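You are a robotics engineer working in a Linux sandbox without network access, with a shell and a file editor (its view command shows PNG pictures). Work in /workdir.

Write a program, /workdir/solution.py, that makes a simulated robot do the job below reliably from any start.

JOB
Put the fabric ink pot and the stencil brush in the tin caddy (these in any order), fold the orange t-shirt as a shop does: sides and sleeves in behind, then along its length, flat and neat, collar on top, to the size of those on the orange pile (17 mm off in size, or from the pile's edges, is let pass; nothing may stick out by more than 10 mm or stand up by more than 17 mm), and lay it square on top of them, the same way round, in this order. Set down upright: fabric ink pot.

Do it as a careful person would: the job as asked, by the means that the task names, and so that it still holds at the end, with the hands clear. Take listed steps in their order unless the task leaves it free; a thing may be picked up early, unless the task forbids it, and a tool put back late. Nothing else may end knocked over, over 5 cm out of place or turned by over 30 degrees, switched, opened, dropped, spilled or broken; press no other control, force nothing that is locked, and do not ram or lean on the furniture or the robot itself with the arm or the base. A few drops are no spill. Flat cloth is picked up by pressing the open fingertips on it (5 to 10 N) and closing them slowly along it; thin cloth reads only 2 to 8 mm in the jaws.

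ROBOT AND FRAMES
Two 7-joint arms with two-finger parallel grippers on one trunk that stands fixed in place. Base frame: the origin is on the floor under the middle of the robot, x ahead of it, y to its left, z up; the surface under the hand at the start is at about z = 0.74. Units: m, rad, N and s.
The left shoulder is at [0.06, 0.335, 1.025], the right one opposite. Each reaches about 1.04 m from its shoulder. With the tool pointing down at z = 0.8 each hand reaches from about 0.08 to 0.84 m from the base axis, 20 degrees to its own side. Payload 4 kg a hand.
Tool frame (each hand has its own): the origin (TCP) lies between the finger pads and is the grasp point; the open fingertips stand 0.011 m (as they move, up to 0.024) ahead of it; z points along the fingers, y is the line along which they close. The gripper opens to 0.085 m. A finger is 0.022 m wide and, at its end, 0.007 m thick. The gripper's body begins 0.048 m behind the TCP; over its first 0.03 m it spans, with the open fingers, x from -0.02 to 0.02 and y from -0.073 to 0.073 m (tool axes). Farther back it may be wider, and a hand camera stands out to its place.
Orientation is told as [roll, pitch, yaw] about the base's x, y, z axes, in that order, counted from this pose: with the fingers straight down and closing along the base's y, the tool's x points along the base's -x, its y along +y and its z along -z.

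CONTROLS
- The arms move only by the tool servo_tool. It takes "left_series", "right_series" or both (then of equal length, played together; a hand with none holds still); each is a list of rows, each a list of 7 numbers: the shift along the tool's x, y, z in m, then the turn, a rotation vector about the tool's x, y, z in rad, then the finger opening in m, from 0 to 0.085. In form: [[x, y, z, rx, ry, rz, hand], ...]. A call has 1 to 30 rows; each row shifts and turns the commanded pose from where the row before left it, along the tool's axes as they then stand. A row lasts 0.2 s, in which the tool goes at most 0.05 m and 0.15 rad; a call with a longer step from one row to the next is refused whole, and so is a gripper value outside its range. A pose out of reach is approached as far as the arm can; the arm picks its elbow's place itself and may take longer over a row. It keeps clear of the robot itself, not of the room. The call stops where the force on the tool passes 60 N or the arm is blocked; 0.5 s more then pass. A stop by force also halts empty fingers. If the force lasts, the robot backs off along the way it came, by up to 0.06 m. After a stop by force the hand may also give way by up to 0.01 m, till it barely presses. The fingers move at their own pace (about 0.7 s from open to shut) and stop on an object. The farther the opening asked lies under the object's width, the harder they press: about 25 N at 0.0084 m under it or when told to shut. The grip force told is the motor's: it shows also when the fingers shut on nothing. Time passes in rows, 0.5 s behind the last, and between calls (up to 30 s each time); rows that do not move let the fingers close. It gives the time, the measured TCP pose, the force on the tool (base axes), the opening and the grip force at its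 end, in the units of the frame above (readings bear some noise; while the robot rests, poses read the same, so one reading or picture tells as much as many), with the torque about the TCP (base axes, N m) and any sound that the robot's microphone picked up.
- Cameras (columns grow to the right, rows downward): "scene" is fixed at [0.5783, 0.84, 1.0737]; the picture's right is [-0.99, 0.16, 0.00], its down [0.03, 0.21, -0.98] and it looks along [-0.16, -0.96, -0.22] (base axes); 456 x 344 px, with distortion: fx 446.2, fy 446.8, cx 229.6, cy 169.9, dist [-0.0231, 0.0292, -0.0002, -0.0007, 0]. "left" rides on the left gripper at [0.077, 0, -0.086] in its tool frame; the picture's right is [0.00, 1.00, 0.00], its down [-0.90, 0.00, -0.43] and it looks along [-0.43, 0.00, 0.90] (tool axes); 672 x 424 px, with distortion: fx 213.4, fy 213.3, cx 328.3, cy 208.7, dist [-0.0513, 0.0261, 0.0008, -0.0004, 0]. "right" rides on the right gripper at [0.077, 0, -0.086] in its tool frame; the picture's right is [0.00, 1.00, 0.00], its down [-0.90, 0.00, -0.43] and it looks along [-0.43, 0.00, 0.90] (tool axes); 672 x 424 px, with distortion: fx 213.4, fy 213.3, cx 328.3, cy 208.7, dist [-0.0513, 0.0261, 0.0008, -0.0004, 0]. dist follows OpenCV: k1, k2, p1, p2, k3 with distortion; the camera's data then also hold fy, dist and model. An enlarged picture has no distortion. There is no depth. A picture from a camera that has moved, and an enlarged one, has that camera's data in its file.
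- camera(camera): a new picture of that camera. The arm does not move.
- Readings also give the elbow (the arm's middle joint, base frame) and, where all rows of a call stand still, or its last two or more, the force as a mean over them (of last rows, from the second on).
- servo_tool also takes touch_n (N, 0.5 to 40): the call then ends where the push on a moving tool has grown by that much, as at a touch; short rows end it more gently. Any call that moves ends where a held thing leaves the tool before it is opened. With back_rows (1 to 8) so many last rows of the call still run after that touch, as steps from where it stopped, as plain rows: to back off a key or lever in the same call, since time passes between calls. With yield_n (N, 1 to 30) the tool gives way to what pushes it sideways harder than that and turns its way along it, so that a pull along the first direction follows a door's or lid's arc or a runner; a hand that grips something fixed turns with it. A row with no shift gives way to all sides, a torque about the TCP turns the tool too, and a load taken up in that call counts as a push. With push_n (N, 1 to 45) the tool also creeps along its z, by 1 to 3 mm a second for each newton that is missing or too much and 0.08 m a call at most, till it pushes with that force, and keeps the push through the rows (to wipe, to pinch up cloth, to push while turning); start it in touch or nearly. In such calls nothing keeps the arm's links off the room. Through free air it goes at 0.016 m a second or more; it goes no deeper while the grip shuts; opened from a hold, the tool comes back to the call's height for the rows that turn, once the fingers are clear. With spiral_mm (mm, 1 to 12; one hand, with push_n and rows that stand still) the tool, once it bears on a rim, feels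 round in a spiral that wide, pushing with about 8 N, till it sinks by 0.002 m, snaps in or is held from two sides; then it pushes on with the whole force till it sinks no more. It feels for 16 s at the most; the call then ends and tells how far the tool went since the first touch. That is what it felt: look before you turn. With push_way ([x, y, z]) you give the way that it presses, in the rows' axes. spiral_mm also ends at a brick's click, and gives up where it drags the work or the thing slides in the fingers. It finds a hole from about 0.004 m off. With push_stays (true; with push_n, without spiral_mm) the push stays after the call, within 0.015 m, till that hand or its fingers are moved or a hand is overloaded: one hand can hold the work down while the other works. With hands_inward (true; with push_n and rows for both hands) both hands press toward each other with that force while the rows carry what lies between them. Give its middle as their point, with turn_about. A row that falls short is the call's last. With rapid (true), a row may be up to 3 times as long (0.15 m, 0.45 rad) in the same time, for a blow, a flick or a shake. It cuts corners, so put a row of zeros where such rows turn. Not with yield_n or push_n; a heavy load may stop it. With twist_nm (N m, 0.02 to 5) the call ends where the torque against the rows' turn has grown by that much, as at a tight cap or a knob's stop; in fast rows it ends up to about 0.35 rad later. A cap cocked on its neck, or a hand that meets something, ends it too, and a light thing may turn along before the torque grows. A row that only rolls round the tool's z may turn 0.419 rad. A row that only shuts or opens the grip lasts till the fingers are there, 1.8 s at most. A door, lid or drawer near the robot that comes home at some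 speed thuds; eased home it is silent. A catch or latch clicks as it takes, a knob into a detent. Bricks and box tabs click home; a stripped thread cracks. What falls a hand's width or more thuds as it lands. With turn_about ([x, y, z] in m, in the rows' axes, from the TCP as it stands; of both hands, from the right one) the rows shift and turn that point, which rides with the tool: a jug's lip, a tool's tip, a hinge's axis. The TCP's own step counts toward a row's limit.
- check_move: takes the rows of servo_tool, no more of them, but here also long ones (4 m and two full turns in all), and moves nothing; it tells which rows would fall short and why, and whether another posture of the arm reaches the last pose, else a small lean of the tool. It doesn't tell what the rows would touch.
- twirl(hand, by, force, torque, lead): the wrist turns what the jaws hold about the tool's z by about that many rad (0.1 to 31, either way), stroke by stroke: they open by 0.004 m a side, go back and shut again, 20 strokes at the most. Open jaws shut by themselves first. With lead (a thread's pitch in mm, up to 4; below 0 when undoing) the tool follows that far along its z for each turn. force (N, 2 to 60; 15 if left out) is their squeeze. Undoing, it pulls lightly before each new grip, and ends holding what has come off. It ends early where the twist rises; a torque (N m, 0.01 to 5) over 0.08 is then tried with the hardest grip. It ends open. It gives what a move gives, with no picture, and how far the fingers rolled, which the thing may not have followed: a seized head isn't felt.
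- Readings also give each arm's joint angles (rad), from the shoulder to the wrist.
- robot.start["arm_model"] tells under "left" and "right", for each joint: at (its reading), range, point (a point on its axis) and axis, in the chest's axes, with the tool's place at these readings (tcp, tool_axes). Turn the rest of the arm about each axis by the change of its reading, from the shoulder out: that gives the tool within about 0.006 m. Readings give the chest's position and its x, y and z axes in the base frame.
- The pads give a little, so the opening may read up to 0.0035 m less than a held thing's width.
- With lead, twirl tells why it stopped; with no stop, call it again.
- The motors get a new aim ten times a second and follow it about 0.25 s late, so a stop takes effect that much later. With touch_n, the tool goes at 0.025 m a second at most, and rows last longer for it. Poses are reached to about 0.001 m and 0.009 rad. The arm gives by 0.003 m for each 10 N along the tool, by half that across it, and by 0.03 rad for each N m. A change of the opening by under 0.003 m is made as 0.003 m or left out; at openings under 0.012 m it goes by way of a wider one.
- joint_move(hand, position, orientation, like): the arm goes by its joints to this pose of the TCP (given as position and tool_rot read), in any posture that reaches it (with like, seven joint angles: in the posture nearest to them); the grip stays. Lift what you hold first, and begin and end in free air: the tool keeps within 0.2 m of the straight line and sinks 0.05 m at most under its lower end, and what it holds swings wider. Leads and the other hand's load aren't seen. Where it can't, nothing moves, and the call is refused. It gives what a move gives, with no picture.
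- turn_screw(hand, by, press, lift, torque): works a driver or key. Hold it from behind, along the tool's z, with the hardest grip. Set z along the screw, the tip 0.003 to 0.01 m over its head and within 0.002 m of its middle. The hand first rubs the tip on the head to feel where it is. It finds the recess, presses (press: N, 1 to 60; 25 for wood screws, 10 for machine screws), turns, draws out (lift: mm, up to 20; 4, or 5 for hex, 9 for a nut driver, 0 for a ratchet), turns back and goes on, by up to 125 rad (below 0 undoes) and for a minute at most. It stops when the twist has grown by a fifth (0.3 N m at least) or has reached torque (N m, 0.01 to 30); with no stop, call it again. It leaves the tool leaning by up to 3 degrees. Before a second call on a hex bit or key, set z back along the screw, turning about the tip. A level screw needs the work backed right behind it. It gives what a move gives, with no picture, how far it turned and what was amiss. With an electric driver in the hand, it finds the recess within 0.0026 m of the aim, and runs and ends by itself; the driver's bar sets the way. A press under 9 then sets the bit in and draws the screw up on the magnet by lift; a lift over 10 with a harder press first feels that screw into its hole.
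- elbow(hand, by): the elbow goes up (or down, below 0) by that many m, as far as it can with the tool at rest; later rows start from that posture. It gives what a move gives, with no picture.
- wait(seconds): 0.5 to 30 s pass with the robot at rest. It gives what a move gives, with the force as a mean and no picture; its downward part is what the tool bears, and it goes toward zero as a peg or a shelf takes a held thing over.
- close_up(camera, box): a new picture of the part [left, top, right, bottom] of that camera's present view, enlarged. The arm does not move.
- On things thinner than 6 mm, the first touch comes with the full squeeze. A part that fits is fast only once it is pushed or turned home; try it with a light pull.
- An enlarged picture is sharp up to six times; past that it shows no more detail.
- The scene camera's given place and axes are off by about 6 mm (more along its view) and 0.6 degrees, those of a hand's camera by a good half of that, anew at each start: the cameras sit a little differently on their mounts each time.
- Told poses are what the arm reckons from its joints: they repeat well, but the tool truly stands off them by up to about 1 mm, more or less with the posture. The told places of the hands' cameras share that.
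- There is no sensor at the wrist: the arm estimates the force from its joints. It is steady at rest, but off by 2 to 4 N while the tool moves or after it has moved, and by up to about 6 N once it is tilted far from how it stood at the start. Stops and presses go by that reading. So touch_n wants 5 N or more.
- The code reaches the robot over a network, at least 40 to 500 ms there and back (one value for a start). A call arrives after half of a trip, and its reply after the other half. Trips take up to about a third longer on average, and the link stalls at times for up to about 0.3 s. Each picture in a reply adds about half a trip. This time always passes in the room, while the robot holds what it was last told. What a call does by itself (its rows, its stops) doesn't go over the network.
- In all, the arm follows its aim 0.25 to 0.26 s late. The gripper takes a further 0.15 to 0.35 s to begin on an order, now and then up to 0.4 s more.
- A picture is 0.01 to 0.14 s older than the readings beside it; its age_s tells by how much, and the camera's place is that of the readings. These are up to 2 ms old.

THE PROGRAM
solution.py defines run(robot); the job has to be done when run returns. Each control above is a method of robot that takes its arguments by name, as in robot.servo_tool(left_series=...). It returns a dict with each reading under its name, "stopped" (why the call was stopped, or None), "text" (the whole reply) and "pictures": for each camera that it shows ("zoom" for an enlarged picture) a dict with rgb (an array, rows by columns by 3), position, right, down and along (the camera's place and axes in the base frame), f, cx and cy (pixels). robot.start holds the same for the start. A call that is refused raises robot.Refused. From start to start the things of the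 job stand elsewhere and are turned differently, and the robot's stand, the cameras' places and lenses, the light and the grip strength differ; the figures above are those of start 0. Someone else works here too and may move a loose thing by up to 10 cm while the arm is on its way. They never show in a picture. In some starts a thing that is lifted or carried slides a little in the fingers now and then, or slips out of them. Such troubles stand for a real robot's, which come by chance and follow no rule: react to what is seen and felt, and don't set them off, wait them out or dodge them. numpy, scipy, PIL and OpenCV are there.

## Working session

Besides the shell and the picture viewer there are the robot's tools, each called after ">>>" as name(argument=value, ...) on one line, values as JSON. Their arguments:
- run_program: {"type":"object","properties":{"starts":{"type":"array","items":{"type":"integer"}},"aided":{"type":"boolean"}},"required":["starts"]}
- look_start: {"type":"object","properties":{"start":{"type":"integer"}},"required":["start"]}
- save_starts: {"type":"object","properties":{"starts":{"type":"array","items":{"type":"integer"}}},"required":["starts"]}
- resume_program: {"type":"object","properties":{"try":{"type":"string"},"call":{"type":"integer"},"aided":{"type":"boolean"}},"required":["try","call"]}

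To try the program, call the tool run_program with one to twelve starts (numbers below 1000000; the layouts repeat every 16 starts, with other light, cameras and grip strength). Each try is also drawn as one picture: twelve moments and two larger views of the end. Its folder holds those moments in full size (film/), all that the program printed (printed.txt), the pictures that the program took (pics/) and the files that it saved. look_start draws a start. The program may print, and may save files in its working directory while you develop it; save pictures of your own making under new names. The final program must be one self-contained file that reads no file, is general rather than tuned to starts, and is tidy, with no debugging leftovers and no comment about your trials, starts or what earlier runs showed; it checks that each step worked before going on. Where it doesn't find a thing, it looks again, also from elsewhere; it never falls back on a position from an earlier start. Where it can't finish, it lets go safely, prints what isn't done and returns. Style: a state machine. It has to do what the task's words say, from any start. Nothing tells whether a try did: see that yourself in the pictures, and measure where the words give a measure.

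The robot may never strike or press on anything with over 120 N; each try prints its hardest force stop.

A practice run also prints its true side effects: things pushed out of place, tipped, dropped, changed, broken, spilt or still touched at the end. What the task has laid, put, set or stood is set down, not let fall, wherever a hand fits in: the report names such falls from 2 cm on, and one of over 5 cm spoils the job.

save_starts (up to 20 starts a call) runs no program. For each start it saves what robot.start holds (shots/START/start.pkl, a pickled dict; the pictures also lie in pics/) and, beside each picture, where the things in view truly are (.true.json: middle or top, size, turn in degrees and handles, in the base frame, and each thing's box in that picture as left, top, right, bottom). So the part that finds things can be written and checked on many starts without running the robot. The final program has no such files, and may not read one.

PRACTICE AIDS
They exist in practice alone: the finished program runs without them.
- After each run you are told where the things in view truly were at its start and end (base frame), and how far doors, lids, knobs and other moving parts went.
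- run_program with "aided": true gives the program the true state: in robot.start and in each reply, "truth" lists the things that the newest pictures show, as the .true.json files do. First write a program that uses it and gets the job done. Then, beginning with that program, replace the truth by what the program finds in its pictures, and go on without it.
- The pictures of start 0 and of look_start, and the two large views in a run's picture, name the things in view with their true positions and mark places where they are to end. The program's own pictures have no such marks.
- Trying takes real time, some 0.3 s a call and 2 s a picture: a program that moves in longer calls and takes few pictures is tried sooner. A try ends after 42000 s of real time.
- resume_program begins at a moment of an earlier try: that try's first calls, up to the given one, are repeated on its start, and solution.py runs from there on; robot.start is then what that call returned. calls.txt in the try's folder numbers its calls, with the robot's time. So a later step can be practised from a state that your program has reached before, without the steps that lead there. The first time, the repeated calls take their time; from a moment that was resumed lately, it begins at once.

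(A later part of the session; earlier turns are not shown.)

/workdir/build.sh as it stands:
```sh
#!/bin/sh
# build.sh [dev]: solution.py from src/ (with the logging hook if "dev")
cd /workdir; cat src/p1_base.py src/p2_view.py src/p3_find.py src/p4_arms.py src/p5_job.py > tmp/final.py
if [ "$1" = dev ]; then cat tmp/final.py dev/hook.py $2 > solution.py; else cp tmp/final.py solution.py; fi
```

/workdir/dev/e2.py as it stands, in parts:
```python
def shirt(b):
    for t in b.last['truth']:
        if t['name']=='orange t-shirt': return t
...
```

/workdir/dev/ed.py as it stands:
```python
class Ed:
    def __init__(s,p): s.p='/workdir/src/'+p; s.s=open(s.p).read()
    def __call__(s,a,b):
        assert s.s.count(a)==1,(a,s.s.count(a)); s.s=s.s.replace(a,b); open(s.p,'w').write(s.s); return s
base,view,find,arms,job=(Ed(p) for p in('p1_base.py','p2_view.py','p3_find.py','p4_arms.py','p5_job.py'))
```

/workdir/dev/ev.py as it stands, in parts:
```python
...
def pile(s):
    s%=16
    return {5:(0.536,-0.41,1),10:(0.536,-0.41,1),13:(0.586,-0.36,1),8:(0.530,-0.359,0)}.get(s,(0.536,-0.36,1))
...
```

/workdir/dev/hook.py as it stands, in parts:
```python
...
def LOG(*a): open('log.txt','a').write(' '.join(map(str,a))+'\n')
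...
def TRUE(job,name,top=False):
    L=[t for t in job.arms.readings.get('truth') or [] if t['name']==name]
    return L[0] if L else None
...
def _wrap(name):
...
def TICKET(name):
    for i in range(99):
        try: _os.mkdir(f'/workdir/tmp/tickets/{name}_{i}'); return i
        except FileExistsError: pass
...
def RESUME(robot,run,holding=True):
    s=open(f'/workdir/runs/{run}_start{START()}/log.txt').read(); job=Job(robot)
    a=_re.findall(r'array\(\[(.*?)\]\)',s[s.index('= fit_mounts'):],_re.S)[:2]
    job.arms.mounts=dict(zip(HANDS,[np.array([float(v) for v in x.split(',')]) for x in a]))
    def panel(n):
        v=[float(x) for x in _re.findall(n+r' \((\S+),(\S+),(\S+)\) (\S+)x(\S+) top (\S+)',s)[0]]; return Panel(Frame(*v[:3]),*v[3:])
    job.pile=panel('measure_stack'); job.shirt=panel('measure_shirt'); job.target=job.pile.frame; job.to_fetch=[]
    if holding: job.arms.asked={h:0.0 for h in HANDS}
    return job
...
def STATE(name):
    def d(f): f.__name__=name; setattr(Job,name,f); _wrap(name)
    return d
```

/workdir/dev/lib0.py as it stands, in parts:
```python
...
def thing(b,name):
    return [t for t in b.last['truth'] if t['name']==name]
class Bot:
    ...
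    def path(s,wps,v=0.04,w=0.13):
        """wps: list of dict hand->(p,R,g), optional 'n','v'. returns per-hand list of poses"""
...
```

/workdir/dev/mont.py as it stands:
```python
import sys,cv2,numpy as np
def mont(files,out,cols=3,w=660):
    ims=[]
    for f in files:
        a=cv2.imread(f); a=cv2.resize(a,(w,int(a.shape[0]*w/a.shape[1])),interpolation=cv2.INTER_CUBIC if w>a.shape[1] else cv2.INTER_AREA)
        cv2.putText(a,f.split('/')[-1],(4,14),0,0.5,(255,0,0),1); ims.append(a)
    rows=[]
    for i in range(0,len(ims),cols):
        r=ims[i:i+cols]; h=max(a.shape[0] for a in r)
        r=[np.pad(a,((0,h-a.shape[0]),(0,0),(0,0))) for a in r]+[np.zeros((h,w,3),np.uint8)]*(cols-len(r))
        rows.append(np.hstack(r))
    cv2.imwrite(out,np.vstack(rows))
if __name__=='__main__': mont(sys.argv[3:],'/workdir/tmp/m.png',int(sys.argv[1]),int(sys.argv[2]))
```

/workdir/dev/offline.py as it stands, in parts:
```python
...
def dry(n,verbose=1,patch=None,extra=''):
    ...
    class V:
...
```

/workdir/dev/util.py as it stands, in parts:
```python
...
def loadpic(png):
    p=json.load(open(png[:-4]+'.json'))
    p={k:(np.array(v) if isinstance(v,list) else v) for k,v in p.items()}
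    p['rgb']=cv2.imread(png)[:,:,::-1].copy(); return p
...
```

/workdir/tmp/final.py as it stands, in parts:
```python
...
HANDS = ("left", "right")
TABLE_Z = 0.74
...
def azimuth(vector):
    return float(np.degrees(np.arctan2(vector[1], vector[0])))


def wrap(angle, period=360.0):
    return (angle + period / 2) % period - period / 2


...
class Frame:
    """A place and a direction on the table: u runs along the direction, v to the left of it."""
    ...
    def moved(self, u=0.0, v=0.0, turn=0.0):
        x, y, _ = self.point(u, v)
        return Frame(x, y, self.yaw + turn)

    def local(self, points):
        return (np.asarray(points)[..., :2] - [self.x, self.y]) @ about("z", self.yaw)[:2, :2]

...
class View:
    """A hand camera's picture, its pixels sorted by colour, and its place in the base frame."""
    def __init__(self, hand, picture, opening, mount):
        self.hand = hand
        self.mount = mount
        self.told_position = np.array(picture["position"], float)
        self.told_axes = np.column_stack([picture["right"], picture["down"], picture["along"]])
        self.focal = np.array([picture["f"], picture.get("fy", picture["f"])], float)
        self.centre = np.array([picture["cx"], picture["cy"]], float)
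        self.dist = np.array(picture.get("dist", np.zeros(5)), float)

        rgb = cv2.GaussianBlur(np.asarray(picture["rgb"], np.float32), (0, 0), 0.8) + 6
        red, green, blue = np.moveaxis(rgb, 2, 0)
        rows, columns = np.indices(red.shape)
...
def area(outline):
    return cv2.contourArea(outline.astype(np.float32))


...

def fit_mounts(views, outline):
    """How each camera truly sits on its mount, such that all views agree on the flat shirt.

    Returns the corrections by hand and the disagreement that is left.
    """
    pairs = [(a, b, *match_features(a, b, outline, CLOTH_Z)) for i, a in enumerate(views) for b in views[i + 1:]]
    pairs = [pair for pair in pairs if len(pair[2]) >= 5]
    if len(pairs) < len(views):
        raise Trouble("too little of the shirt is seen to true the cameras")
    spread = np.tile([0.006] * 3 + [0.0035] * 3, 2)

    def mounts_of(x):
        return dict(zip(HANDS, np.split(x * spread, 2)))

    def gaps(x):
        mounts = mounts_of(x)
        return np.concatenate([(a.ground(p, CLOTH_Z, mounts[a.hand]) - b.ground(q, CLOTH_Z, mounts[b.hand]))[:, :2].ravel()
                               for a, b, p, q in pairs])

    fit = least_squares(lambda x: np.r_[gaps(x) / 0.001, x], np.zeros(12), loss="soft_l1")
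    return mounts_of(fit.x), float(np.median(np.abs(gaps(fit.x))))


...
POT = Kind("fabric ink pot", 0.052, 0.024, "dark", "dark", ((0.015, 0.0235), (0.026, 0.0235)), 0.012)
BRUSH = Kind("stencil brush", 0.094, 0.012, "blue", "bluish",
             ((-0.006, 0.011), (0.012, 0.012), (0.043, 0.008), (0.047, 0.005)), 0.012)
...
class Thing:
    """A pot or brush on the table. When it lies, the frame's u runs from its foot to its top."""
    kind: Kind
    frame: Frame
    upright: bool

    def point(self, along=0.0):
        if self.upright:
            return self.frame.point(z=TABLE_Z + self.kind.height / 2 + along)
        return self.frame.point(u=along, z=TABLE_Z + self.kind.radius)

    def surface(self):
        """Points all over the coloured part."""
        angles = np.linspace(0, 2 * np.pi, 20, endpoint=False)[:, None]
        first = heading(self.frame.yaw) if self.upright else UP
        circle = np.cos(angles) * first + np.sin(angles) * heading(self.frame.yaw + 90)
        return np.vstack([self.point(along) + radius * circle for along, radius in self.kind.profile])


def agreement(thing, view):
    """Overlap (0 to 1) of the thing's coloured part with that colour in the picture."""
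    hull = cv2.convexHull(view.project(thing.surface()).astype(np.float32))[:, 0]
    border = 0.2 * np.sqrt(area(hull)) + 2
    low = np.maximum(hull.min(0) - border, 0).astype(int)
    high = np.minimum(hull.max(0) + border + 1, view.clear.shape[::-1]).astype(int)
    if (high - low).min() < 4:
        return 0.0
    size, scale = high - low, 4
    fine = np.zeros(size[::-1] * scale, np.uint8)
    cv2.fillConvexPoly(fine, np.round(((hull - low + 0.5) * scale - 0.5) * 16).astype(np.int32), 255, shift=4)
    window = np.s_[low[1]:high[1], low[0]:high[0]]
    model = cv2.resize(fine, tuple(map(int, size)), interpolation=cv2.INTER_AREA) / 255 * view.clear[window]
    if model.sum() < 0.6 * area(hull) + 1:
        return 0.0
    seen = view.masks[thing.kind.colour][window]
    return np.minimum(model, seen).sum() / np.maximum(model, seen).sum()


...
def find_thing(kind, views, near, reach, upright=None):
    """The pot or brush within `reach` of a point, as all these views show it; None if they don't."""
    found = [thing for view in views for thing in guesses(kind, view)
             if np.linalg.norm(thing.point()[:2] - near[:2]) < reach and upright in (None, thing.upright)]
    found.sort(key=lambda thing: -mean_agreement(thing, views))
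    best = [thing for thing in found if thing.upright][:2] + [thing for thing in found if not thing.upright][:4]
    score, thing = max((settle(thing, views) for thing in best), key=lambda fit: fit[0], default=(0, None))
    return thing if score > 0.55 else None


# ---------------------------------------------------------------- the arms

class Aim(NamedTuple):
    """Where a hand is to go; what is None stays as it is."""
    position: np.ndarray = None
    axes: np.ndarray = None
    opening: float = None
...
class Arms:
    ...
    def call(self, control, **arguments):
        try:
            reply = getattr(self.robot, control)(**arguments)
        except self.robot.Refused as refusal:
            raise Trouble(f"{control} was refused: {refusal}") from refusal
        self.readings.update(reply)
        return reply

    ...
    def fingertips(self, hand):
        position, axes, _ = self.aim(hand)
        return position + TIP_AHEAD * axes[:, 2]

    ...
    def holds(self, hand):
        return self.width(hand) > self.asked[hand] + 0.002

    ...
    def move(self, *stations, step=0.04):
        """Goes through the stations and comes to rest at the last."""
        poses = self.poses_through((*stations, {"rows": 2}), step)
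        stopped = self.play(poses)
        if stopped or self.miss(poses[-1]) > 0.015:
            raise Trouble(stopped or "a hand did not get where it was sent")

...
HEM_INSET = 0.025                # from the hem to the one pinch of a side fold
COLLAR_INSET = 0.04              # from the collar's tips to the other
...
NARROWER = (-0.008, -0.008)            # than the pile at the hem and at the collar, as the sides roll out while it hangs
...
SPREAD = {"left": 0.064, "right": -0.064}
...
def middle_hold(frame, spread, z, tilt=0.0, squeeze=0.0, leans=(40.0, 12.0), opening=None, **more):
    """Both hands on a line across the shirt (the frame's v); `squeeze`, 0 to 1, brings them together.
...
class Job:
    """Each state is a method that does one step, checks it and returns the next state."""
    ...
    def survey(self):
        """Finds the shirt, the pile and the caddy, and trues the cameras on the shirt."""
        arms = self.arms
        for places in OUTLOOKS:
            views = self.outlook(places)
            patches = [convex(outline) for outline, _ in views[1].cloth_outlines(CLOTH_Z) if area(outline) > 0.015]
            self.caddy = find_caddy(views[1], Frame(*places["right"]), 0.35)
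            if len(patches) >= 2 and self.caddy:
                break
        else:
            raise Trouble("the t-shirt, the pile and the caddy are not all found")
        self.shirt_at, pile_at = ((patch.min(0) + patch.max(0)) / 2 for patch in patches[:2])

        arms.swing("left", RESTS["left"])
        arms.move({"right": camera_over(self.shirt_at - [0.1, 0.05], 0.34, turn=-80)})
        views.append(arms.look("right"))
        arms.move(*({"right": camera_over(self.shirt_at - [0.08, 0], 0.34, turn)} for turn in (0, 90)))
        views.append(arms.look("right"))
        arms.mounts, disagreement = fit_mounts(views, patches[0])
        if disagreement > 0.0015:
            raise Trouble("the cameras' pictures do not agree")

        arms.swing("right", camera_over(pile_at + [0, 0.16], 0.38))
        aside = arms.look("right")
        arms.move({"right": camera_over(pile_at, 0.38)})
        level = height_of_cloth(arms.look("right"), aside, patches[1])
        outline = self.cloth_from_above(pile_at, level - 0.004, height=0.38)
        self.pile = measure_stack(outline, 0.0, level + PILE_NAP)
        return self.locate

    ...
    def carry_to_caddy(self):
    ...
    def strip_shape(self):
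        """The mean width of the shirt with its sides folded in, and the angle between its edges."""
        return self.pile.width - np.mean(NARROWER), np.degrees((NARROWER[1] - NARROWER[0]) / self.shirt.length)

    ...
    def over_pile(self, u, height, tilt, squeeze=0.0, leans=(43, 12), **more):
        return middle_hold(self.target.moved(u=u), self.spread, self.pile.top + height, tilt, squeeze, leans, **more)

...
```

View /workdir/tmp/m.png

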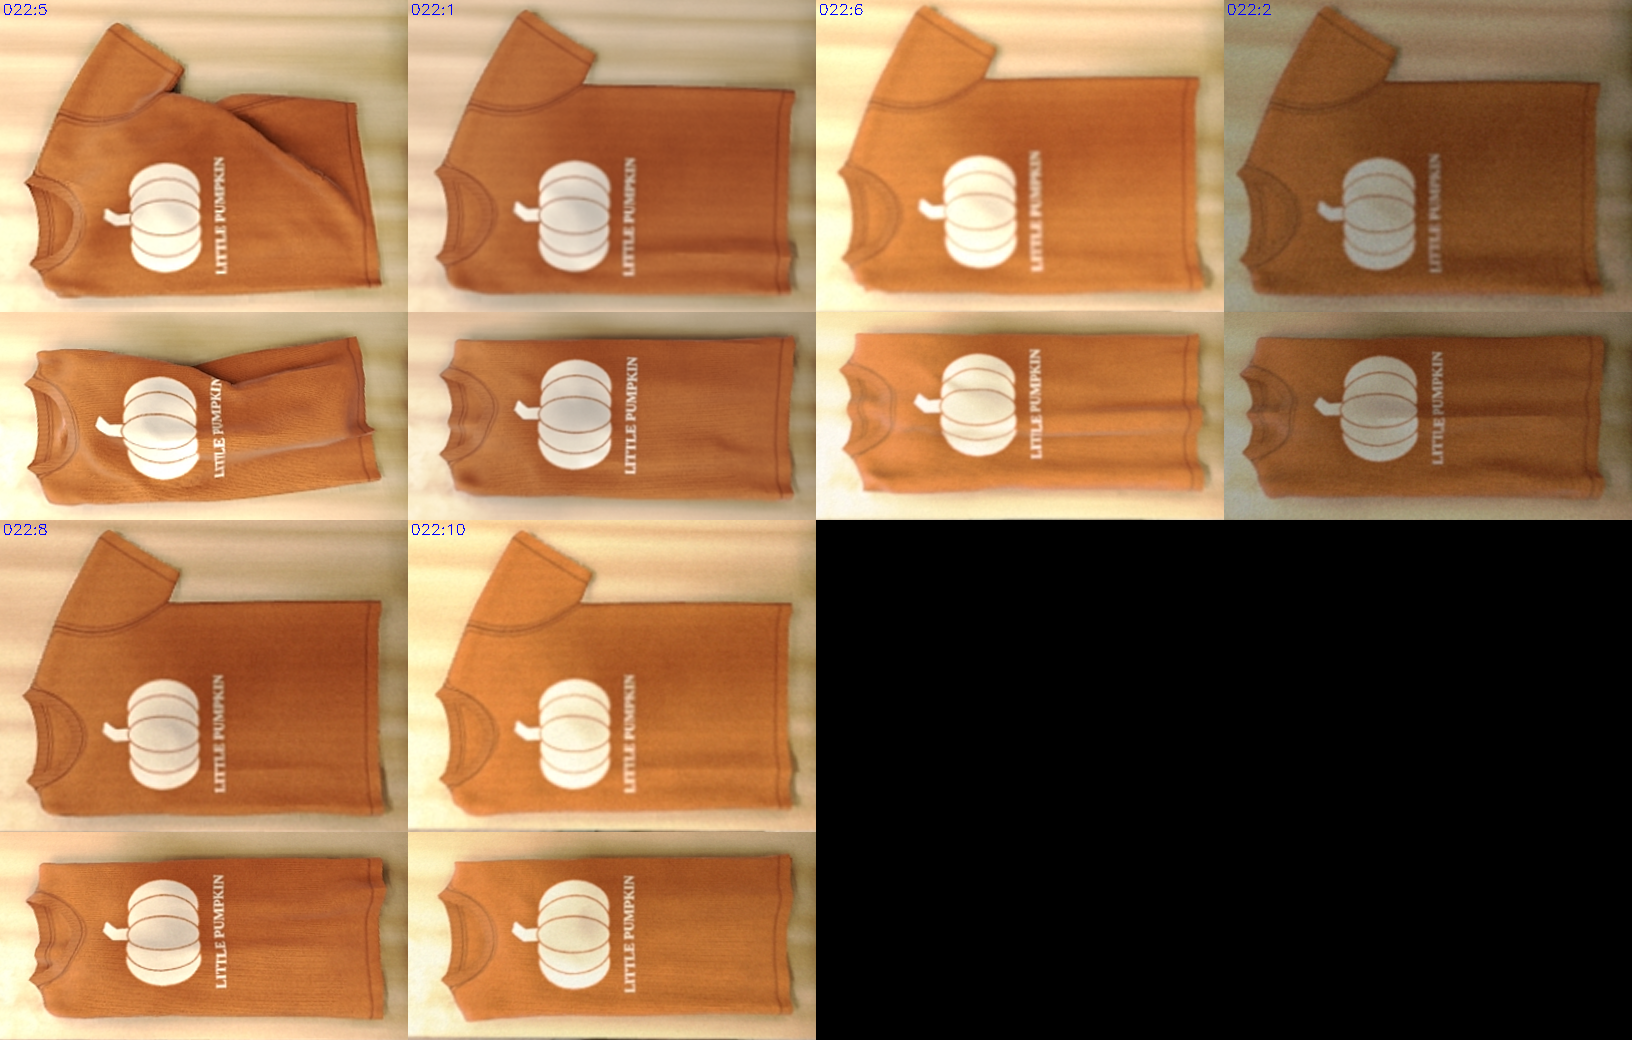

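```bash
cd /workdir; cat > dev/mem.py <<'E'
import sys,glob,re,ast,numpy as np; sys.path.insert(0,'/workdir/dev')
from ev import pile
def loc(p,x,y,a):
    a=np.radians(a); return (np.array(p)[...,:2]-[x,y])@np.array([[np.cos(a),-np.sin(a)],[np.sin(a),np.cos(a)]])*1e3
rows=[]
for run in sys.argv[1:]:
  for d in sorted(glob.glob(f'runs/{run}_start*'),key=lambda s:int(s.split('start')[1])):
    s=int(d.split('start')[1]); px,py,yaw=pile(s); L=open(d+'/log.txt').read()
    T={k:ast.literal_eval(t) for k,t in re.findall(r'TRUTH (\w+) (.*)',L)}
    st=re.findall(r'measure_strip \((\S+),(\S+),(\S+)\) (\S+)x(\S+)',L)
    if not st or 'inspect' not in T or 'pinch_middle' not in T: continue
    x,y,a,l,w=map(float,st[-1])
    def m(t,x,y,a):
        c=loc(t['corners'],x,y,a); k=lambda su,sv:c[np.argmax(c@[su,sv])][1]; n=loc(t['neck'],x,y,a)[1]; o=loc(t['own_corners'],x,y,a)[:,1]
        return [n,k(1,1)-n,k(1,-1)-n,o[3]-n,o[2]-n]
    A=m(T['pinch_middle'],x,y,a); B=m(T['inspect'],px,py,yaw)
    p=re.findall(r'TRACK pinched \[\[.*?\]\] \[\[\S+, (\S+),',L); pn=float(p[0]) if p else loc(T['pinched']['neck'],x,y,a)[1] if 'pinched' in T else np.nan
    print(run,'%2d'%s,'strip neck %4.0f L %4.0f R %4.0f tipL %4.0f tipR %4.0f'%tuple(A),'| pinched neck %4.0f'%pn,'| final neck %4.0f L %4.0f R %4.0f tipL %4.0f tipR %4.0f'%tuple(B),re.findall(r'PINCH pinch_middle (\S+ \S+)',L)[0],L.count("{'push_n': 8}"),(re.findall(r'VAR \d+ (.*)',L) or [''])[0])
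E
python3 dev/mem.py 020 021 022
```

```text
020  0 strip neck   16 L   84 R -108 tipL  -64 tipR   26 | pinched neck  nan | final neck    0 L   74 R  -99 tipL   12 tipR   20 0.0061 0.0065 1 
020  1 strip neck   -2 L  106 R  -97 tipL  -34 tipR   51 | pinched neck  nan | final neck   -7 L  114 R  -98 tipL   12 tipR   35 0.0065 0.0071 1 
020  2 strip neck    9 L   53 R -100 tipL  -63 tipR   50 | pinched neck  nan | final neck   -6 L  109 R  -98 tipL   24 tipR   30 0.0048 0.0077 1 
020  4 strip neck    5 L   88 R  -96 tipL  -53 tipR   44 | pinched neck  nan | final neck    0 L   96 R -107 tipL    5 tipR   13 0.0068 0.0073 1 
020  5 strip neck    4 L   97 R  -98 tipL  -45 tipR   46 | pinched neck  nan | final neck   16 L   90 R -100 tipL    2 tipR    6 0.0072 0.0076 2 
020  6 strip neck    4 L   88 R  -97 tipL  -24 tipR   42 | pinched neck  nan | final neck    6 L  107 R -109 tipL   -6 tipR   25 0.008 0.006 2 
020 10 strip neck    4 L   97 R  -93 tipL  -53 tipR   46 | pinched neck  nan | final neck   11 L   99 R -104 tipL  -17 tipR   12 0.0068 0.0065 2 
020 11 strip neck   -3 L  106 R  -97 tipL  -28 tipR   44 | pinched neck  nan | final neck  -22 L  134 R  -98 tipL   35 tipR   40 0.0048 0.0084 1 
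020 15 strip neck   11 L   81 R  -99 tipL  -75 tipR   42 | pinched neck  nan | final neck   -2 L   90 R  -99 tipL   13 tipR   22 0.0056 0.0048 1 
021  0 strip neck    8 L   94 R -106 tipL  -48 tipR   30 | pinched neck    9 | final neck    7 L  100 R -111 tipL  -10 tipR   19 0.0068 0.0068 3 (0.062, -0.064, 0.025)
021  1 strip neck   -1 L   95 R  -95 tipL  -32 tipR   38 | pinched neck   -2 | final neck   -3 L  106 R  -91 tipL   10 tipR   14 0.0075 0.0071 1 (0.07, -0.07, 0.02)
021  2 strip neck   -2 L   98 R  -78 tipL  -31 tipR   49 | pinched neck   -6 | final neck  -10 L  124 R  -90 tipL    6 tipR   22 0.008 0.0077 1 (0.07, -0.07, 0.028)
021  3 strip neck    7 L   88 R -105 tipL  -42 tipR   31 | pinched neck   11 | final neck    3 L   95 R -109 tipL   -0 tipR    6 0.0072 0.0083 1 (0.07, -0.07, 0.02)
021  4 strip neck    2 L   97 R  -97 tipL  -39 tipR   44 | pinched neck   -3 | final neck  -10 L  113 R -107 tipL   21 tipR   24 0.0068 0.0079 1 (0.07, -0.07, 0.028)
021  5 strip neck   -1 L  104 R  -92 tipL  -35 tipR   43 | pinched neck   -2 | final neck   -4 L  112 R  -98 tipL   11 tipR    2 0.0064 0.0072 1 (0.07, -0.07, 0.028)
021  6 strip neck    0 L   96 R  -99 tipL  -35 tipR   41 | pinched neck   -5 | final neck   -2 L   90 R -108 tipL   28 tipR   13 0.0076 0.0068 3 (0.062, -0.064, 0.025)
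021  8 strip neck   -0 L   90 R  -93 tipL  -36 tipR   45 | pinched neck   -1 | final neck  -10 L  117 R  -98 tipL    4 tipR   27 0.0065 0.0065 1 (0.062, -0.064, 0.018)
021 10 strip neck    0 L  103 R  -98 tipL  -34 tipR   44 | pinched neck    2 | final neck  -10 L   99 R -103 tipL    6 tipR   25 0.0076 0.0068 3 (0.062, -0.064, 0.025)
021 11 strip neck   -3 L  100 R  -94 tipL  -32 tipR   50 | pinched neck  -13 | final neck   -9 L  106 R -102 tipL   12 tipR   26 0.0064 0.0072 1 (0.062, -0.064, 0.018)
021 13 strip neck    0 L   95 R  -94 tipL  -30 tipR   44 | pinched neck  -16 | final neck  -32 L  123 R  -53 tipL   29 tipR   34 0.0059 0.0074 3 (0.062, -0.064, 0.018)
021 14 strip neck    6 L   97 R -101 tipL  -46 tipR   40 | pinched neck   -3 | final neck   -7 L  109 R -108 tipL    7 tipR   22 0.0064 0.006 1 (0.07, -0.07, 0.02)
022  0 strip neck    7 L   89 R -104 tipL  -38 tipR   28 | pinched neck   -4 | final neck   -5 L  115 R -109 tipL    3 tipR   21 0.0065 0.0072 1 (0.02, 15)
022  1 strip neck   -3 L   93 R  -94 tipL  -32 tipR   44 | pinched neck   -8 | final neck    0 L  113 R  -98 tipL   50 tipR   10 0.0068 0.0068 1 (0.0, 0)
022  2 strip neck   -4 L  105 R  -91 tipL  -23 tipR   42 | pinched neck  -11 | final neck   -3 L  112 R  -98 tipL   29 tipR   37 0.0083 0.0077 1 (0.02, 15)
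022  3 strip neck    9 L   89 R -107 tipL  -45 tipR   33 | pinched neck   16 | final neck   15 L  105 R -110 tipL   -2 tipR    6 0.008 0.0072 1 (0.0, 0)
022  4 strip neck    1 L   97 R  -96 tipL  -40 tipR   37 | pinched neck   -5 | final neck   -3 L  115 R -108 tipL    8 tipR   21 0.0068 0.0077 1 (0.02, 0)
022  6 strip neck   -4 L  101 R  -91 tipL  -22 tipR   43 | pinched neck  -14 | final neck  -14 L  108 R  -97 tipL   74 tipR   34 0.0064 0.0068 1 (0.02, 15)
022  7 strip neck    3 L   96 R  -94 tipL  -45 tipR   35 | pinched neck   -3 | final neck   -4 L  108 R -105 tipL    5 tipR   11 0.0065 0.0068 1 (0.02, 0)
022  8 strip neck    2 L   87 R  -98 tipL  -38 tipR   36 | pinched neck   -5 | final neck   -2 L  105 R  -98 tipL   14 tipR   33 0.0082 0.0071 1 (0.036, 0)
022 10 strip neck   -3 L  106 R  -94 tipL  -33 tipR   43 | pinched neck   -5 | final neck   -3 L  107 R  -98 tipL    2 tipR   12 0.0068 0.0068 1 (0.02, 0)
022 11 strip neck   -2 L  101 R  -96 tipL  -29 tipR   47 | pinched neck   -9 | final neck   -3 L  124 R -114 tipL   23 tipR   18 0.0068 0.0072 1 (0.0, 0)
022 14 strip neck    7 L   80 R -106 tipL  -46 tipR   34 | pinched neck   10 | final neck   12 L  110 R -107 tipL   -4 tipR   21 0.0064 0.0068 1 (0.036, 0)
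```

```bash
cd /workdir
PYTHONPATH=dev python3 - <<'E'
from ed import *
job('''NARROWER = (-0.008, -0.008)            # than the pile at the hem and at the collar, as the sides roll out while it hangs
SQUEEZE = 0.022 ''','''FIRST_FOLD = (0.004, -0.006)     # beyond half the pile's width, at the hem and at the collar
STRIP = (0.005, -0.01)           # the same for the whole width: the shoulders roll out while it hangs
SQUEEZE = 0.03  ''')
job('''    def strip_shape(self):
        """The mean width of the shirt with its sides folded in, and the angle between its edges."""
        return self.pile.width - np.mean(NARROWER), np.degrees((NARROWER[1] - NARROWER[0]) / self.shirt.length)
''','''    def slant(self, offsets):
        """The angle of a line with these offsets at the hem and at the collar."""
        return np.degrees((offsets[1] - offsets[0]) / self.shirt.length)
''')
job('''        width, taper = self.strip_shape()
        self.fold_line = self.shirt.frame.moved((HEM_INSET - COLLAR_INSET) / 2, width / 2 + 0.001, -taper / 2)
''','''        self.fold_line = self.shirt.frame.moved((HEM_INSET - COLLAR_INSET) / 2, self.pile.width / 2 + np.mean(FIRST_FOLD),
                                                self.slant(FIRST_FOLD))
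''')
job('''        width, taper = self.strip_shape()
        self.fold_line = edge.moved(hem + (self.shirt.length + HEM_INSET - COLLAR_INSET) / 2, 0.001 - width, taper)
''','''        self.fold_line = edge.moved(hem + (self.shirt.length + HEM_INSET - COLLAR_INSET) / 2,
                                    0.001 - self.pile.width - np.mean(STRIP), -self.slant(STRIP))
''')
job('abs(strip.width - self.strip_shape()[0])','abs(strip.width - self.pile.width - np.mean(STRIP))')
job('''        self.spread = {hand: self.crease.local(arms.fingertips(hand))[1] for hand in HANDS}
''','''        self.spread = SPREAD
''')
E
cat > dev/x7.py <<'E'
T1=((0.004,-0.006),(0.005,-0.010)); T2=((0.004,-0.012),(0.005,-0.018))
LIFTS={'turn':((0.0, 0.0,0, 0.06, 0.12, 0, 0.2), (0.0, 0.0,0, 0.22, 0.18, 2, 0.6), (0.0, 0.03,0, 0.4, 0.235, 5, 1.0),(0.08, 0.05,0, 0.61, 0.27, 10, 1.0)),
 'straight':((0.0, 0.0,0, 0.0, 0.12, 0, 0.4), (0.0, 0.0,0, 0.0, 0.18, 0, 0.9), (0.0, 0.0,0, 0.0, 0.235, 0, 1.0),(0.08, 0.05,0, 0.5, 0.27, 10, 1.0)),
 'left':((0.0, 0.0,0.008, 0.0, 0.12, 0, 0.4), (0.0, 0.0,0.035, -0.05, 0.18, 0, 0.9), (0.0, 0.0,0.045, -0.05, 0.235, 0, 1.0),(0.08, 0.05,0.01, 0.5, 0.27, 10, 1.0))}
VAR=[(T1,'turn'),(T1,'straight'),(T1,'left'),(T2,'straight')]
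LIFT='turn'
def lift_stations(s):
    start, end = s.crease, s.pile.frame.moved(u=0.12); turn = wrap(end.yaw - start.yaw); s.target=s.pile.frame; out=[]
    for xs, ys, dv, turned, height, tilt, squeeze in LIFTS[LIFT]+((0.2, 0.21,0, 0.82, 0.29, 15, 1.0), (0.52, 0.56,0, 1.0, 0.295, 22, 1.0)):
        frame = Frame(start.x + xs * (end.x - start.x), start.y + ys * (end.y - start.y), start.yaw + turned * turn).moved(v=dv)
        leans = (40 + 8 * min(1.0, 1.5 * squeeze), 12 - 9 * squeeze)
        out.append((frame,middle_hold(frame, s.spread, TABLE_Z + height, tilt, squeeze, leans)))
    return out
def _h(s):
    S=lift_stations(s); TRACK(s,'pinched',s.crease)
    s.arms.move(*(x for _,x in S[:3])); TRACK(s,'up',S[2][0])
    s.arms.move(*(x for _,x in S[3:]),s.over_pile(0.12, 0.248, 32, 1.0, (48, 3))); TRACK(s,'over',s.target)
    return s.lay_on_pile
def TRACK(*a): pass
_h.__name__='hang_over_pile'; Job.hang_over_pile=_h
#RUN
_wrap('hang_over_pile')
def TRACK(s,tag,frame):
    s.arms.call('camera',camera='scene'); t=TRUE(s,'orange t-shirt')
    if not t: return
    f=lambda p:np.c_[frame.local(np.array(p).reshape(-1,3)),np.array(p).reshape(-1,3)[:,2]-0.74]*1e3
    LOG('    TRACK',tag,f(t['own_corners']).round().astype(int).tolist(),f(t['neck']).round().astype(int).tolist(),f(t['corners']).round().astype(int).tolist())
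def run(robot):
    global FIRST_FOLD,STRIP,LIFT
    i=TICKET('x7'); V=VAR[i%len(VAR)]; LOG('VAR',i,('T1' if V[0]==T1 else 'T2',V[1])); (FIRST_FOLD,STRIP),LIFT=V
    Job(robot).run()
E
./build.sh dev dev/x7.py; python3 - <<'E'
import sys; sys.path.insert(0,'dev')
import offline
src=open('dev/x7.py').read().split('#RUN')[0]
for l in ('straight','left'):
    for n in (0,5): offline.dry(n,1,extra='\n'+src+f'\nLIFT="{l}"\n')
E
```

```text
  fold_first_sid t=153 rq6=0.003 step=0.362 | l [ 0.4  0.6 -0.2  2.1  0.8  0.5  0.3] r [ 0.2  0.6 -0.3  2.2  0.9  0.3  0.4]
  hang_over_pile t=209 grip=0.016 step=0.329 | l [ 0.3  1.2 -1.4  0.9  1.3  0.7  0.6] r [-0.2  0.3 -0.1  1.6  0.   0.6 -1.5]
  lay_on_pile    t=213 rq6=0.119 | l [ 0.4  1.2 -1.   1.6  1.9  0.4 -0.7] r [ 0.2  0.5  0.3  2.3  0.4  0.1 -1.9]
  release        t=216 rq6=0.119 | l [ 0.3  1.2 -1.   1.6  1.9  0.3 -0.6] r [ 0.4  0.5  0.4  2.2  0.5  0.3 -2.1]
layout 0 t=226 ['r90/15', 'r51/15']
  pinch_first_si t=135 arm=0.159 | l [ 0.3  1.2 -0.5  0.6  0.8  1.1  2.5] r [ 0.8  0.6 -0.1  1.6  0.3  0.8 -1.1]
  fold_first_sid t=152 rlim=0.114 rq6=0.044 | l [ 0.5  0.7 -0.3  2.   0.7  0.6  0.2] r [ 0.1  0.6 -0.2  2.2  0.7  0.2  0.6]
  hang_over_pile t=208 grip=0.016 step=0.317 | l [ 0.5  1.2 -1.4  0.7  1.2  0.7  0.7] r [-0.3  0.3 -0.1  1.6 -0.   0.6 -1.3]
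  lay_on_pile    t=212 rq6=0.104 | l [ 0.5  1.2 -0.9  1.4  1.7  0.4 -0.5] r [-0.1  0.5  0.2  2.3  0.3  0.1 -1.6]
  release        t=215 rq6=0.104 | l [ 0.4  1.2 -1.   1.5  1.7  0.3 -0.5] r [ 0.2  0.5  0.5  2.2  0.5  0.3 -1.9]
layout 5 t=224 ['r90/15', 'r47/15']
  fold_first_sid t=153 rq6=0.003 step=0.362 | l [ 0.4  0.6 -0.2  2.1  0.8  0.5  0.3] r [ 0.2  0.6 -0.3  2.2  0.9  0.3  0.4]
  hang_over_pile t=209 grip=0.015 step=0.335 | l [ 0.3  1.2 -1.4  0.9  1.3  0.7  0.6] r [-0.2  0.3 -0.1  1.6  0.   0.6 -1.5]
  lay_on_pile    t=213 rq6=0.119 | l [ 0.4  1.2 -1.   1.6  1.9  0.4 -0.7] r [ 0.2  0.5  0.3  2.3  0.4  0.1 -1.9]
  release        t=216 rq6=0.119 | l [ 0.3  1.2 -1.   1.6  1.9  0.3 -0.6] r [ 0.4  0.5  0.4  2.2  0.5  0.3 -2.1]
layout 0 t=226 ['r90/15', 'r51/15']
  pinch_first_si t=135 arm=0.159 | l [ 0.3  1.2 -0.5  0.6  0.8  1.1  2.5] r [ 0.8  0.6 -0.1  1.6  0.3  0.8 -1.1]
  fold_first_sid t=152 rlim=0.114 rq6=0.044 | l [ 0.5  0.7 -0.3  2.   0.7  0.6  0.2] r [ 0.1  0.6 -0.2  2.2  0.7  0.2  0.6]
  hang_over_pile t=208 grip=0.015 step=0.322 | l [ 0.5  1.2 -1.4  0.7  1.2  0.7  0.7] r [-0.3  0.3 -0.1  1.6 -0.   0.6 -1.3]
  lay_on_pile    t=212 rq6=0.104 | l [ 0.5  1.2 -0.9  1.4  1.7  0.4 -0.5] r [-0.1  0.5  0.2  2.3  0.3  0.1 -1.6]
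  release        t=215 rq6=0.104 | l [ 0.4  1.2 -1.   1.5  1.7  0.3 -0.5] r [ 0.2  0.5  0.5  2.2  0.5  0.3 -1.9]
layout 5 t=224 ['r90/15', 'r47/15']
```

```bash
cd /workdir; cat > dev/held.py <<'E'
import re,sys,glob
def held(d):
    L=open(d+'/log.txt').read(); out=[]
    for m in re.finditer(r'TAKE (\w+) [^\n]*up=(\w+)(?:(?!TAKE).)*?STATE carry_to_caddy(?:(?!TAKE).)*?\[(\d+)\] t=\S+ camera right',L,re.S):
        out.append((m.group(1),m.group(2),f'{d}/pics/{int(m.group(3)):03d}_right.png'))
    return out
if __name__=='__main__':
    for d in sys.argv[1:]: print(' '.join(x[2] for x in held(d)))
E
python3 dev/held.py runs/020_start14 runs/022_start0 runs/022_start3; python3 dev/mont.py 3 560 $(python3 dev/held.py runs/020_start14 runs/022_start0 runs/022_start3); grep -n "STATE take" -A30 runs/020_start14/log.txt | cut -c1-150 | head -48
```

```text
runs/020_start14/pics/030_right.png
runs/022_start0/pics/030_right.png runs/022_start0/pics/051_right.png
runs/022_start3/pics/030_right.png runs/022_start3/pics/068_right.png
50:STATE take call=25 real=52
51-    TAKE fabric ink pot (0.4824,-0.2135,0.0) up=True Grip(hand='right', turn=np.float64(91.19451351130171), lean=15) ([0.481, -0.212, 0.766], -94.0
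52-  [26] t=65.6 servo_tool   
53-       r [ 0.4822 -0.2286  0.8314] F [0.0, -1.1, 2.3] w 0.0752 el [ 0.29 -0.23  1.36] q [ 0.4  0.6  0.6  1.9 -0.8  0.9  2.2]
54-  [27] t=68.8 servo_tool  {'touch_n': 10} 
55-       r [ 0.4819 -0.2135  0.7777] F [1.4, -1.4, 1.1] w 0.0752 el [ 0.32 -0.22  1.34] q [ 0.4  0.7  0.5  1.9 -0.9  0.8  2.3]
56-  [28] t=71.7 servo_tool   
57-       r [ 0.4823 -0.213   0.7782] F [0.2, -1.6, 2.7] w 0.0472 el [ 0.32 -0.22  1.34] q [ 0.4  0.7  0.5  1.9 -0.9  0.8  2.3]
58-STATE carry_to_caddy call=28 real=58
59-  [29] t=75.9 servo_tool   
60-       r [ 0.6756 -0.2068  0.8228] F [-0.5, -0.1, -0.9] w 0.0476 el [ 0.33 -0.1   1.25] q [ 0.7  1.   1.   1.5 -1.   0.9  0.5]
61-  [30] t=75.9 camera right  
62-    = find_caddy (0.7370,-0.3619,1.5) 0.1200x0.1700 top 0.770
63-  [31] t=79.7 servo_tool   stopped in row 10 (right hand): the held thing left the tool; the commanded pose is now the measured
64-       r [ 0.7561 -0.3962  0.8215] F [-0.3, -0.7, 1.5] w 0.036 el [ 0.42 -0.24  1.22] q [ 0.3  1.1  0.9  1.1 -1.   1.1  0.7]
65-  [32] t=81.5 wait   
66-  [33] t=83.3 servo_tool   
67-       r [ 0.7561 -0.3962  0.8215] F [-0.3, -0.5, 1.4] w 0.048 el [ 0.42 -0.24  1.22] q [ 0.3  1.1  0.9  1.1 -1.   1.1  0.7]
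68-  [34] t=85.6 servo_tool   
69-       r [ 0.7273 -0.397   0.9273] F [-0.7, -0.2, 2.0] w 0.048 el [ 0.38 -0.23  1.27] q [ 0.3  0.9  1.   1.2 -0.9  1.2  0.6]
70-STATE locate call=34 real=88
71-  [35] t=89.6 joint_move   
72-       r [ 0.5236 -0.1695  1.1701] F [1.1, -0.6, -0.4] w 0.048 el [ 0.17 -0.29  1.43] q [ 0.4  0.3  0.   1.1  0.1  1.5 -0.4]
73-  [36] t=92.5 joint_move   
74-       l [0.5238 0.2197 1.17  ] F [0.2, 1.0, 0.7] w 0.0853 el [0.16 0.3  1.43] q [ 0.3  0.2  0.   1.2  0.   1.5 -0.3]
75-  [37] t=92.5 camera left  
76-  [38] t=92.5 camera right  
77-    = find_thing None
78-  [39] t=95.5 joint_move   
79-       l [0.4886 0.3202 1.1698] F [-0.4, 0.0, -0.8] w 0.0853 el [0.11 0.33 1.44] q [ 0.1  0.1  0.1  1.4 -0.   1.5 -0. ]
80-  [40] t=97.4 joint_move   [ WARN:0@0.010] global loadsave.cpp:275 findDecoder imread_('runs/020_start14/pics/030_right.png'): can't open/read file: check file path/integrity
Traceback (most recent call last):
  File "/workdir/dev/mont.py", line 13, in <module>
    if __name__=='__main__': mont(sys.argv[3:],'/workdir/tmp/m.png',int(sys.argv[1]),int(sys.argv[2]))
                             ~~~~^^^^^^^^^^^^^^^^^^^^^^^^^^^^^^^^^^^^^^^^^^^^^^^^^^^^^^^^^^^^^^^^^^^^^
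  File "/workdir/dev/mont.py", line 5, in mont
    a=cv2.imread(f); a=cv2.resize(a,(w,int(a.shape[0]*w/a.shape[1])),interpolation=cv2.INTER_CUBIC if w>a.shape[1] else cv2.INTER_AREA)
                                           ^^^^^^^
AttributeError: 'NoneType' object has no attribute 'shape'
```

View /workdir/tmp/m.png

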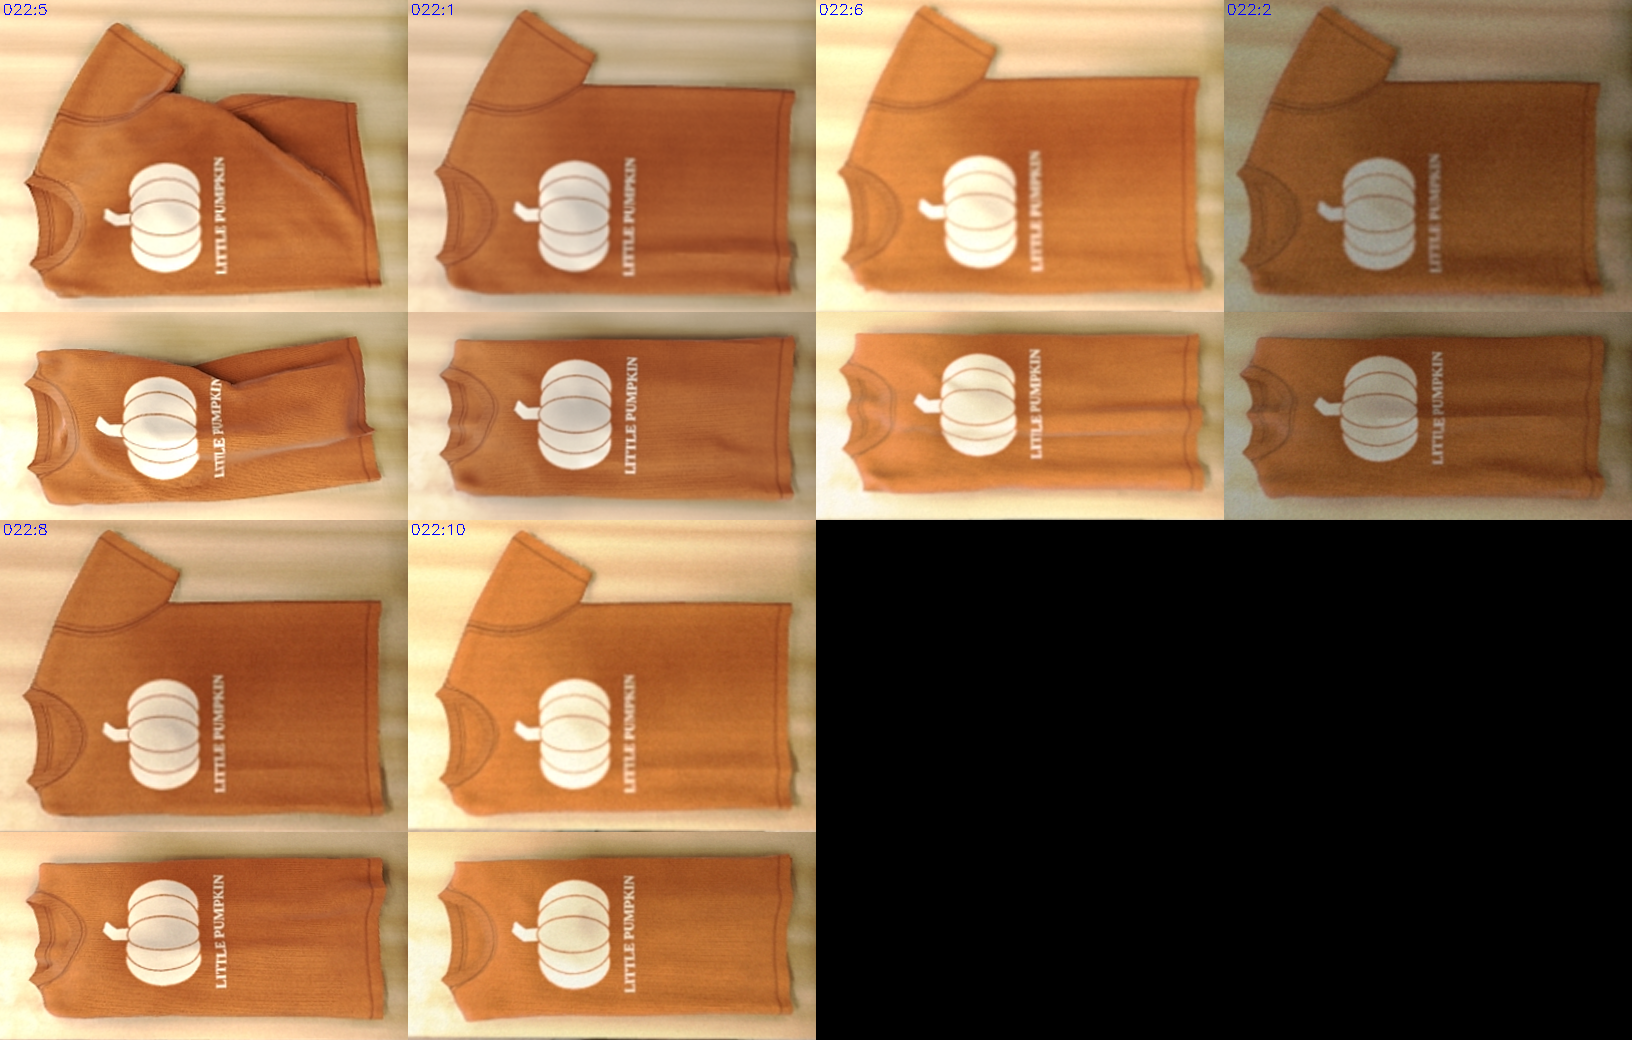

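```bash
cd /workdir; cat > dev/held.py <<'E'
import re,sys,glob
def pics(d):
    "state name and file of each right-camera picture"
    L=open(d+'/log.txt').read().split('\n'); F=[f for f in sorted(glob.glob(d+'/pics/*_right.png')) if not f.endswith('000_right.png')]; out=[]; st=take=''
    for l in L:
        if l.startswith('STATE'): st=l.split()[1]
        if 'TAKE' in l: take=l.split()[1]+' '+re.search(r'up=(\w+)',l).group(1)
        if re.search(r'\] t=\S+ camera right',l): out.append((st,take))
    assert len(out)==len(F),(d,len(out),len(F))
    return [(*o,f) for o,f in zip(out,F)]
if __name__=='__main__':
    for d in sys.argv[1:]: print(' '.join(x[2] for x in pics(d) if x[0]=='carry_to_caddy'))
E
python3 dev/mont.py 3 560 $(python3 dev/held.py runs/020_start14 runs/022_start0 runs/022_start3)
```

```text
(no output)
```

View /workdir/tmp/m.png

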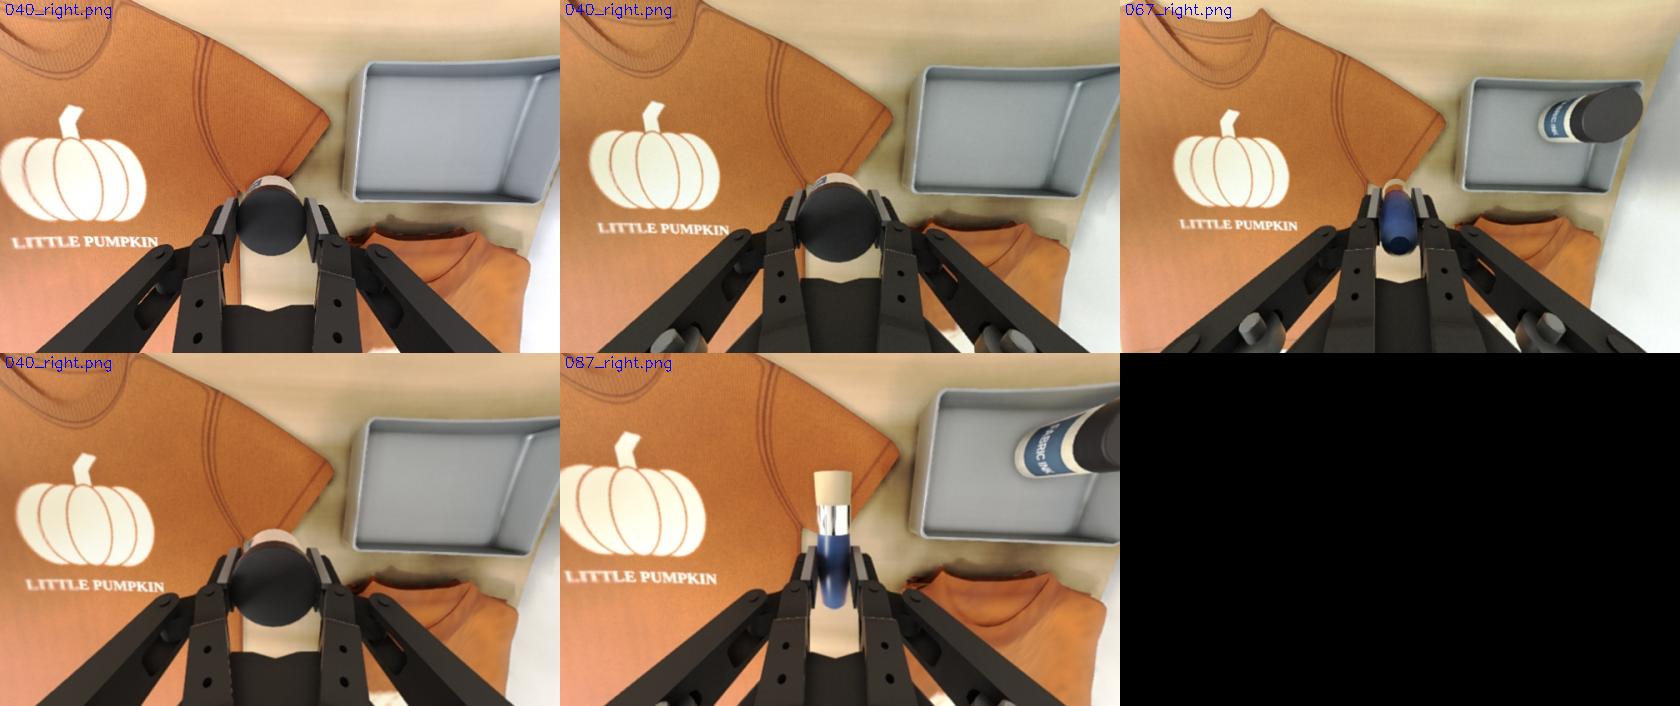

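```bash
cd /workdir; PYTHONPATH=dev python3 - <<'E'
from ed import *
find('''    """A pot or brush on the table. When it lies, the frame's u runs from its foot to its top."""
    kind: Kind
    frame: Frame
    upright: bool

    def point(self, along=0.0):
        if self.upright:
            return self.frame.point(z=TABLE_Z + self.kind.height / 2 + along)
        return self.frame.point(u=along, z=TABLE_Z + self.kind.radius)
''','''    """A pot or brush on the table or over it. When it lies, the frame's u runs from its foot to its top."""
    kind: Kind
    frame: Frame
    upright: bool
    floor: float = TABLE_Z

    def point(self, along=0.0):
        if self.upright:
            return self.frame.point(z=self.floor + self.kind.height / 2 + along)
        return self.frame.point(u=along, z=self.floor + self.kind.radius)
''')
find('def agreement(thing, view):','def agreement(thing, view, least_in_view=0.6):')
find('if model.sum() < 0.6 * area(hull) + 1:','if model.sum() < least_in_view * area(hull) + 1:')
find('''    return thing if score > 0.55 else None
''','''    return thing if score > 0.55 else None


def sag_of(thing, view):
    """How much lower than this the hand's own camera sees a thing that the hand holds."""
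    poses = [replace(thing, frame=thing.frame.moved(u=ahead), floor=thing.floor - sag)
             for sag in np.arange(-0.004, 0.031, 0.002) for ahead in np.arange(-0.009, 0.01, 0.0015)]
    return thing.floor - max(poses, key=lambda pose: agreement(pose, view, 0.2)).floor
''')
E
./build.sh; cat > dev/tsag.py <<'E'
import sys,re,glob; sys.path[:0]=['dev','tmp']
from final import *; from util import loadpic; from held import pics
out={}
for d in sorted(glob.glob('runs/01[569]*')+glob.glob('runs/02*')):
    L=open(d+'/log.txt').read()
    if 'fit_mounts' not in L: continue
    a=re.findall(r'array\(\[(.*?)\]\)',L[L.index('= fit_mounts'):],re.S)[1]; mount=np.array([float(v) for v in a.split(',')])
    for st,take,f in pics(d):
        if st!='carry_to_caddy': continue
        p=loadpic(f); K=POT if 'fabric' in take else BRUSH; up='True' in take
        v=View('right',p,2*K.radius-0.0005,mount); y=p['right']; z=-0.43*p['down']*1/0.9974+0.9*p['along']/0.9974; x=np.cross(y,z)
        tcp=p['position']-0.077*x+0.086*z; yaw=azimuth(x)
        if up: t=Thing(K,Frame(*tcp[:2],yaw),True,tcp[2]-K.height/2-K.hold)
        else: continue
        out.setdefault(K.name,[]).append((round(sag_of(t,v)*1e3),d[5:]))
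for k,v in out.items(): print(k,len(v),np.unique([x for x,_ in v],return_counts=True),[x for x in v if abs(x[0])>4])
E
time python3 dev/tsag.py
```

```text
fabric ink pot 64 (array([-4, -2,  0,  2,  4, 12, 22]), array([18, 13, 12,  9, 10,  1,  1])) [(12, '016_start26'), (22, '020_start14')]
stencil brush 43 (array([-4, -2,  0,  2,  4,  6,  8, 10, 14]), array([ 4,  8, 14,  6,  2,  3,  3,  2,  1])) [(8, '015_start1'), (14, '016_start17'), (10, '016_start2'), (6, '016_start6'), (8, '019_start2'), (8, '020_start6'), (6, '021_start2'), (6, '021_start6'), (10, '022_start6')]
real	0m7.575s
user	0m7.502s
sys	0m0.100s
```

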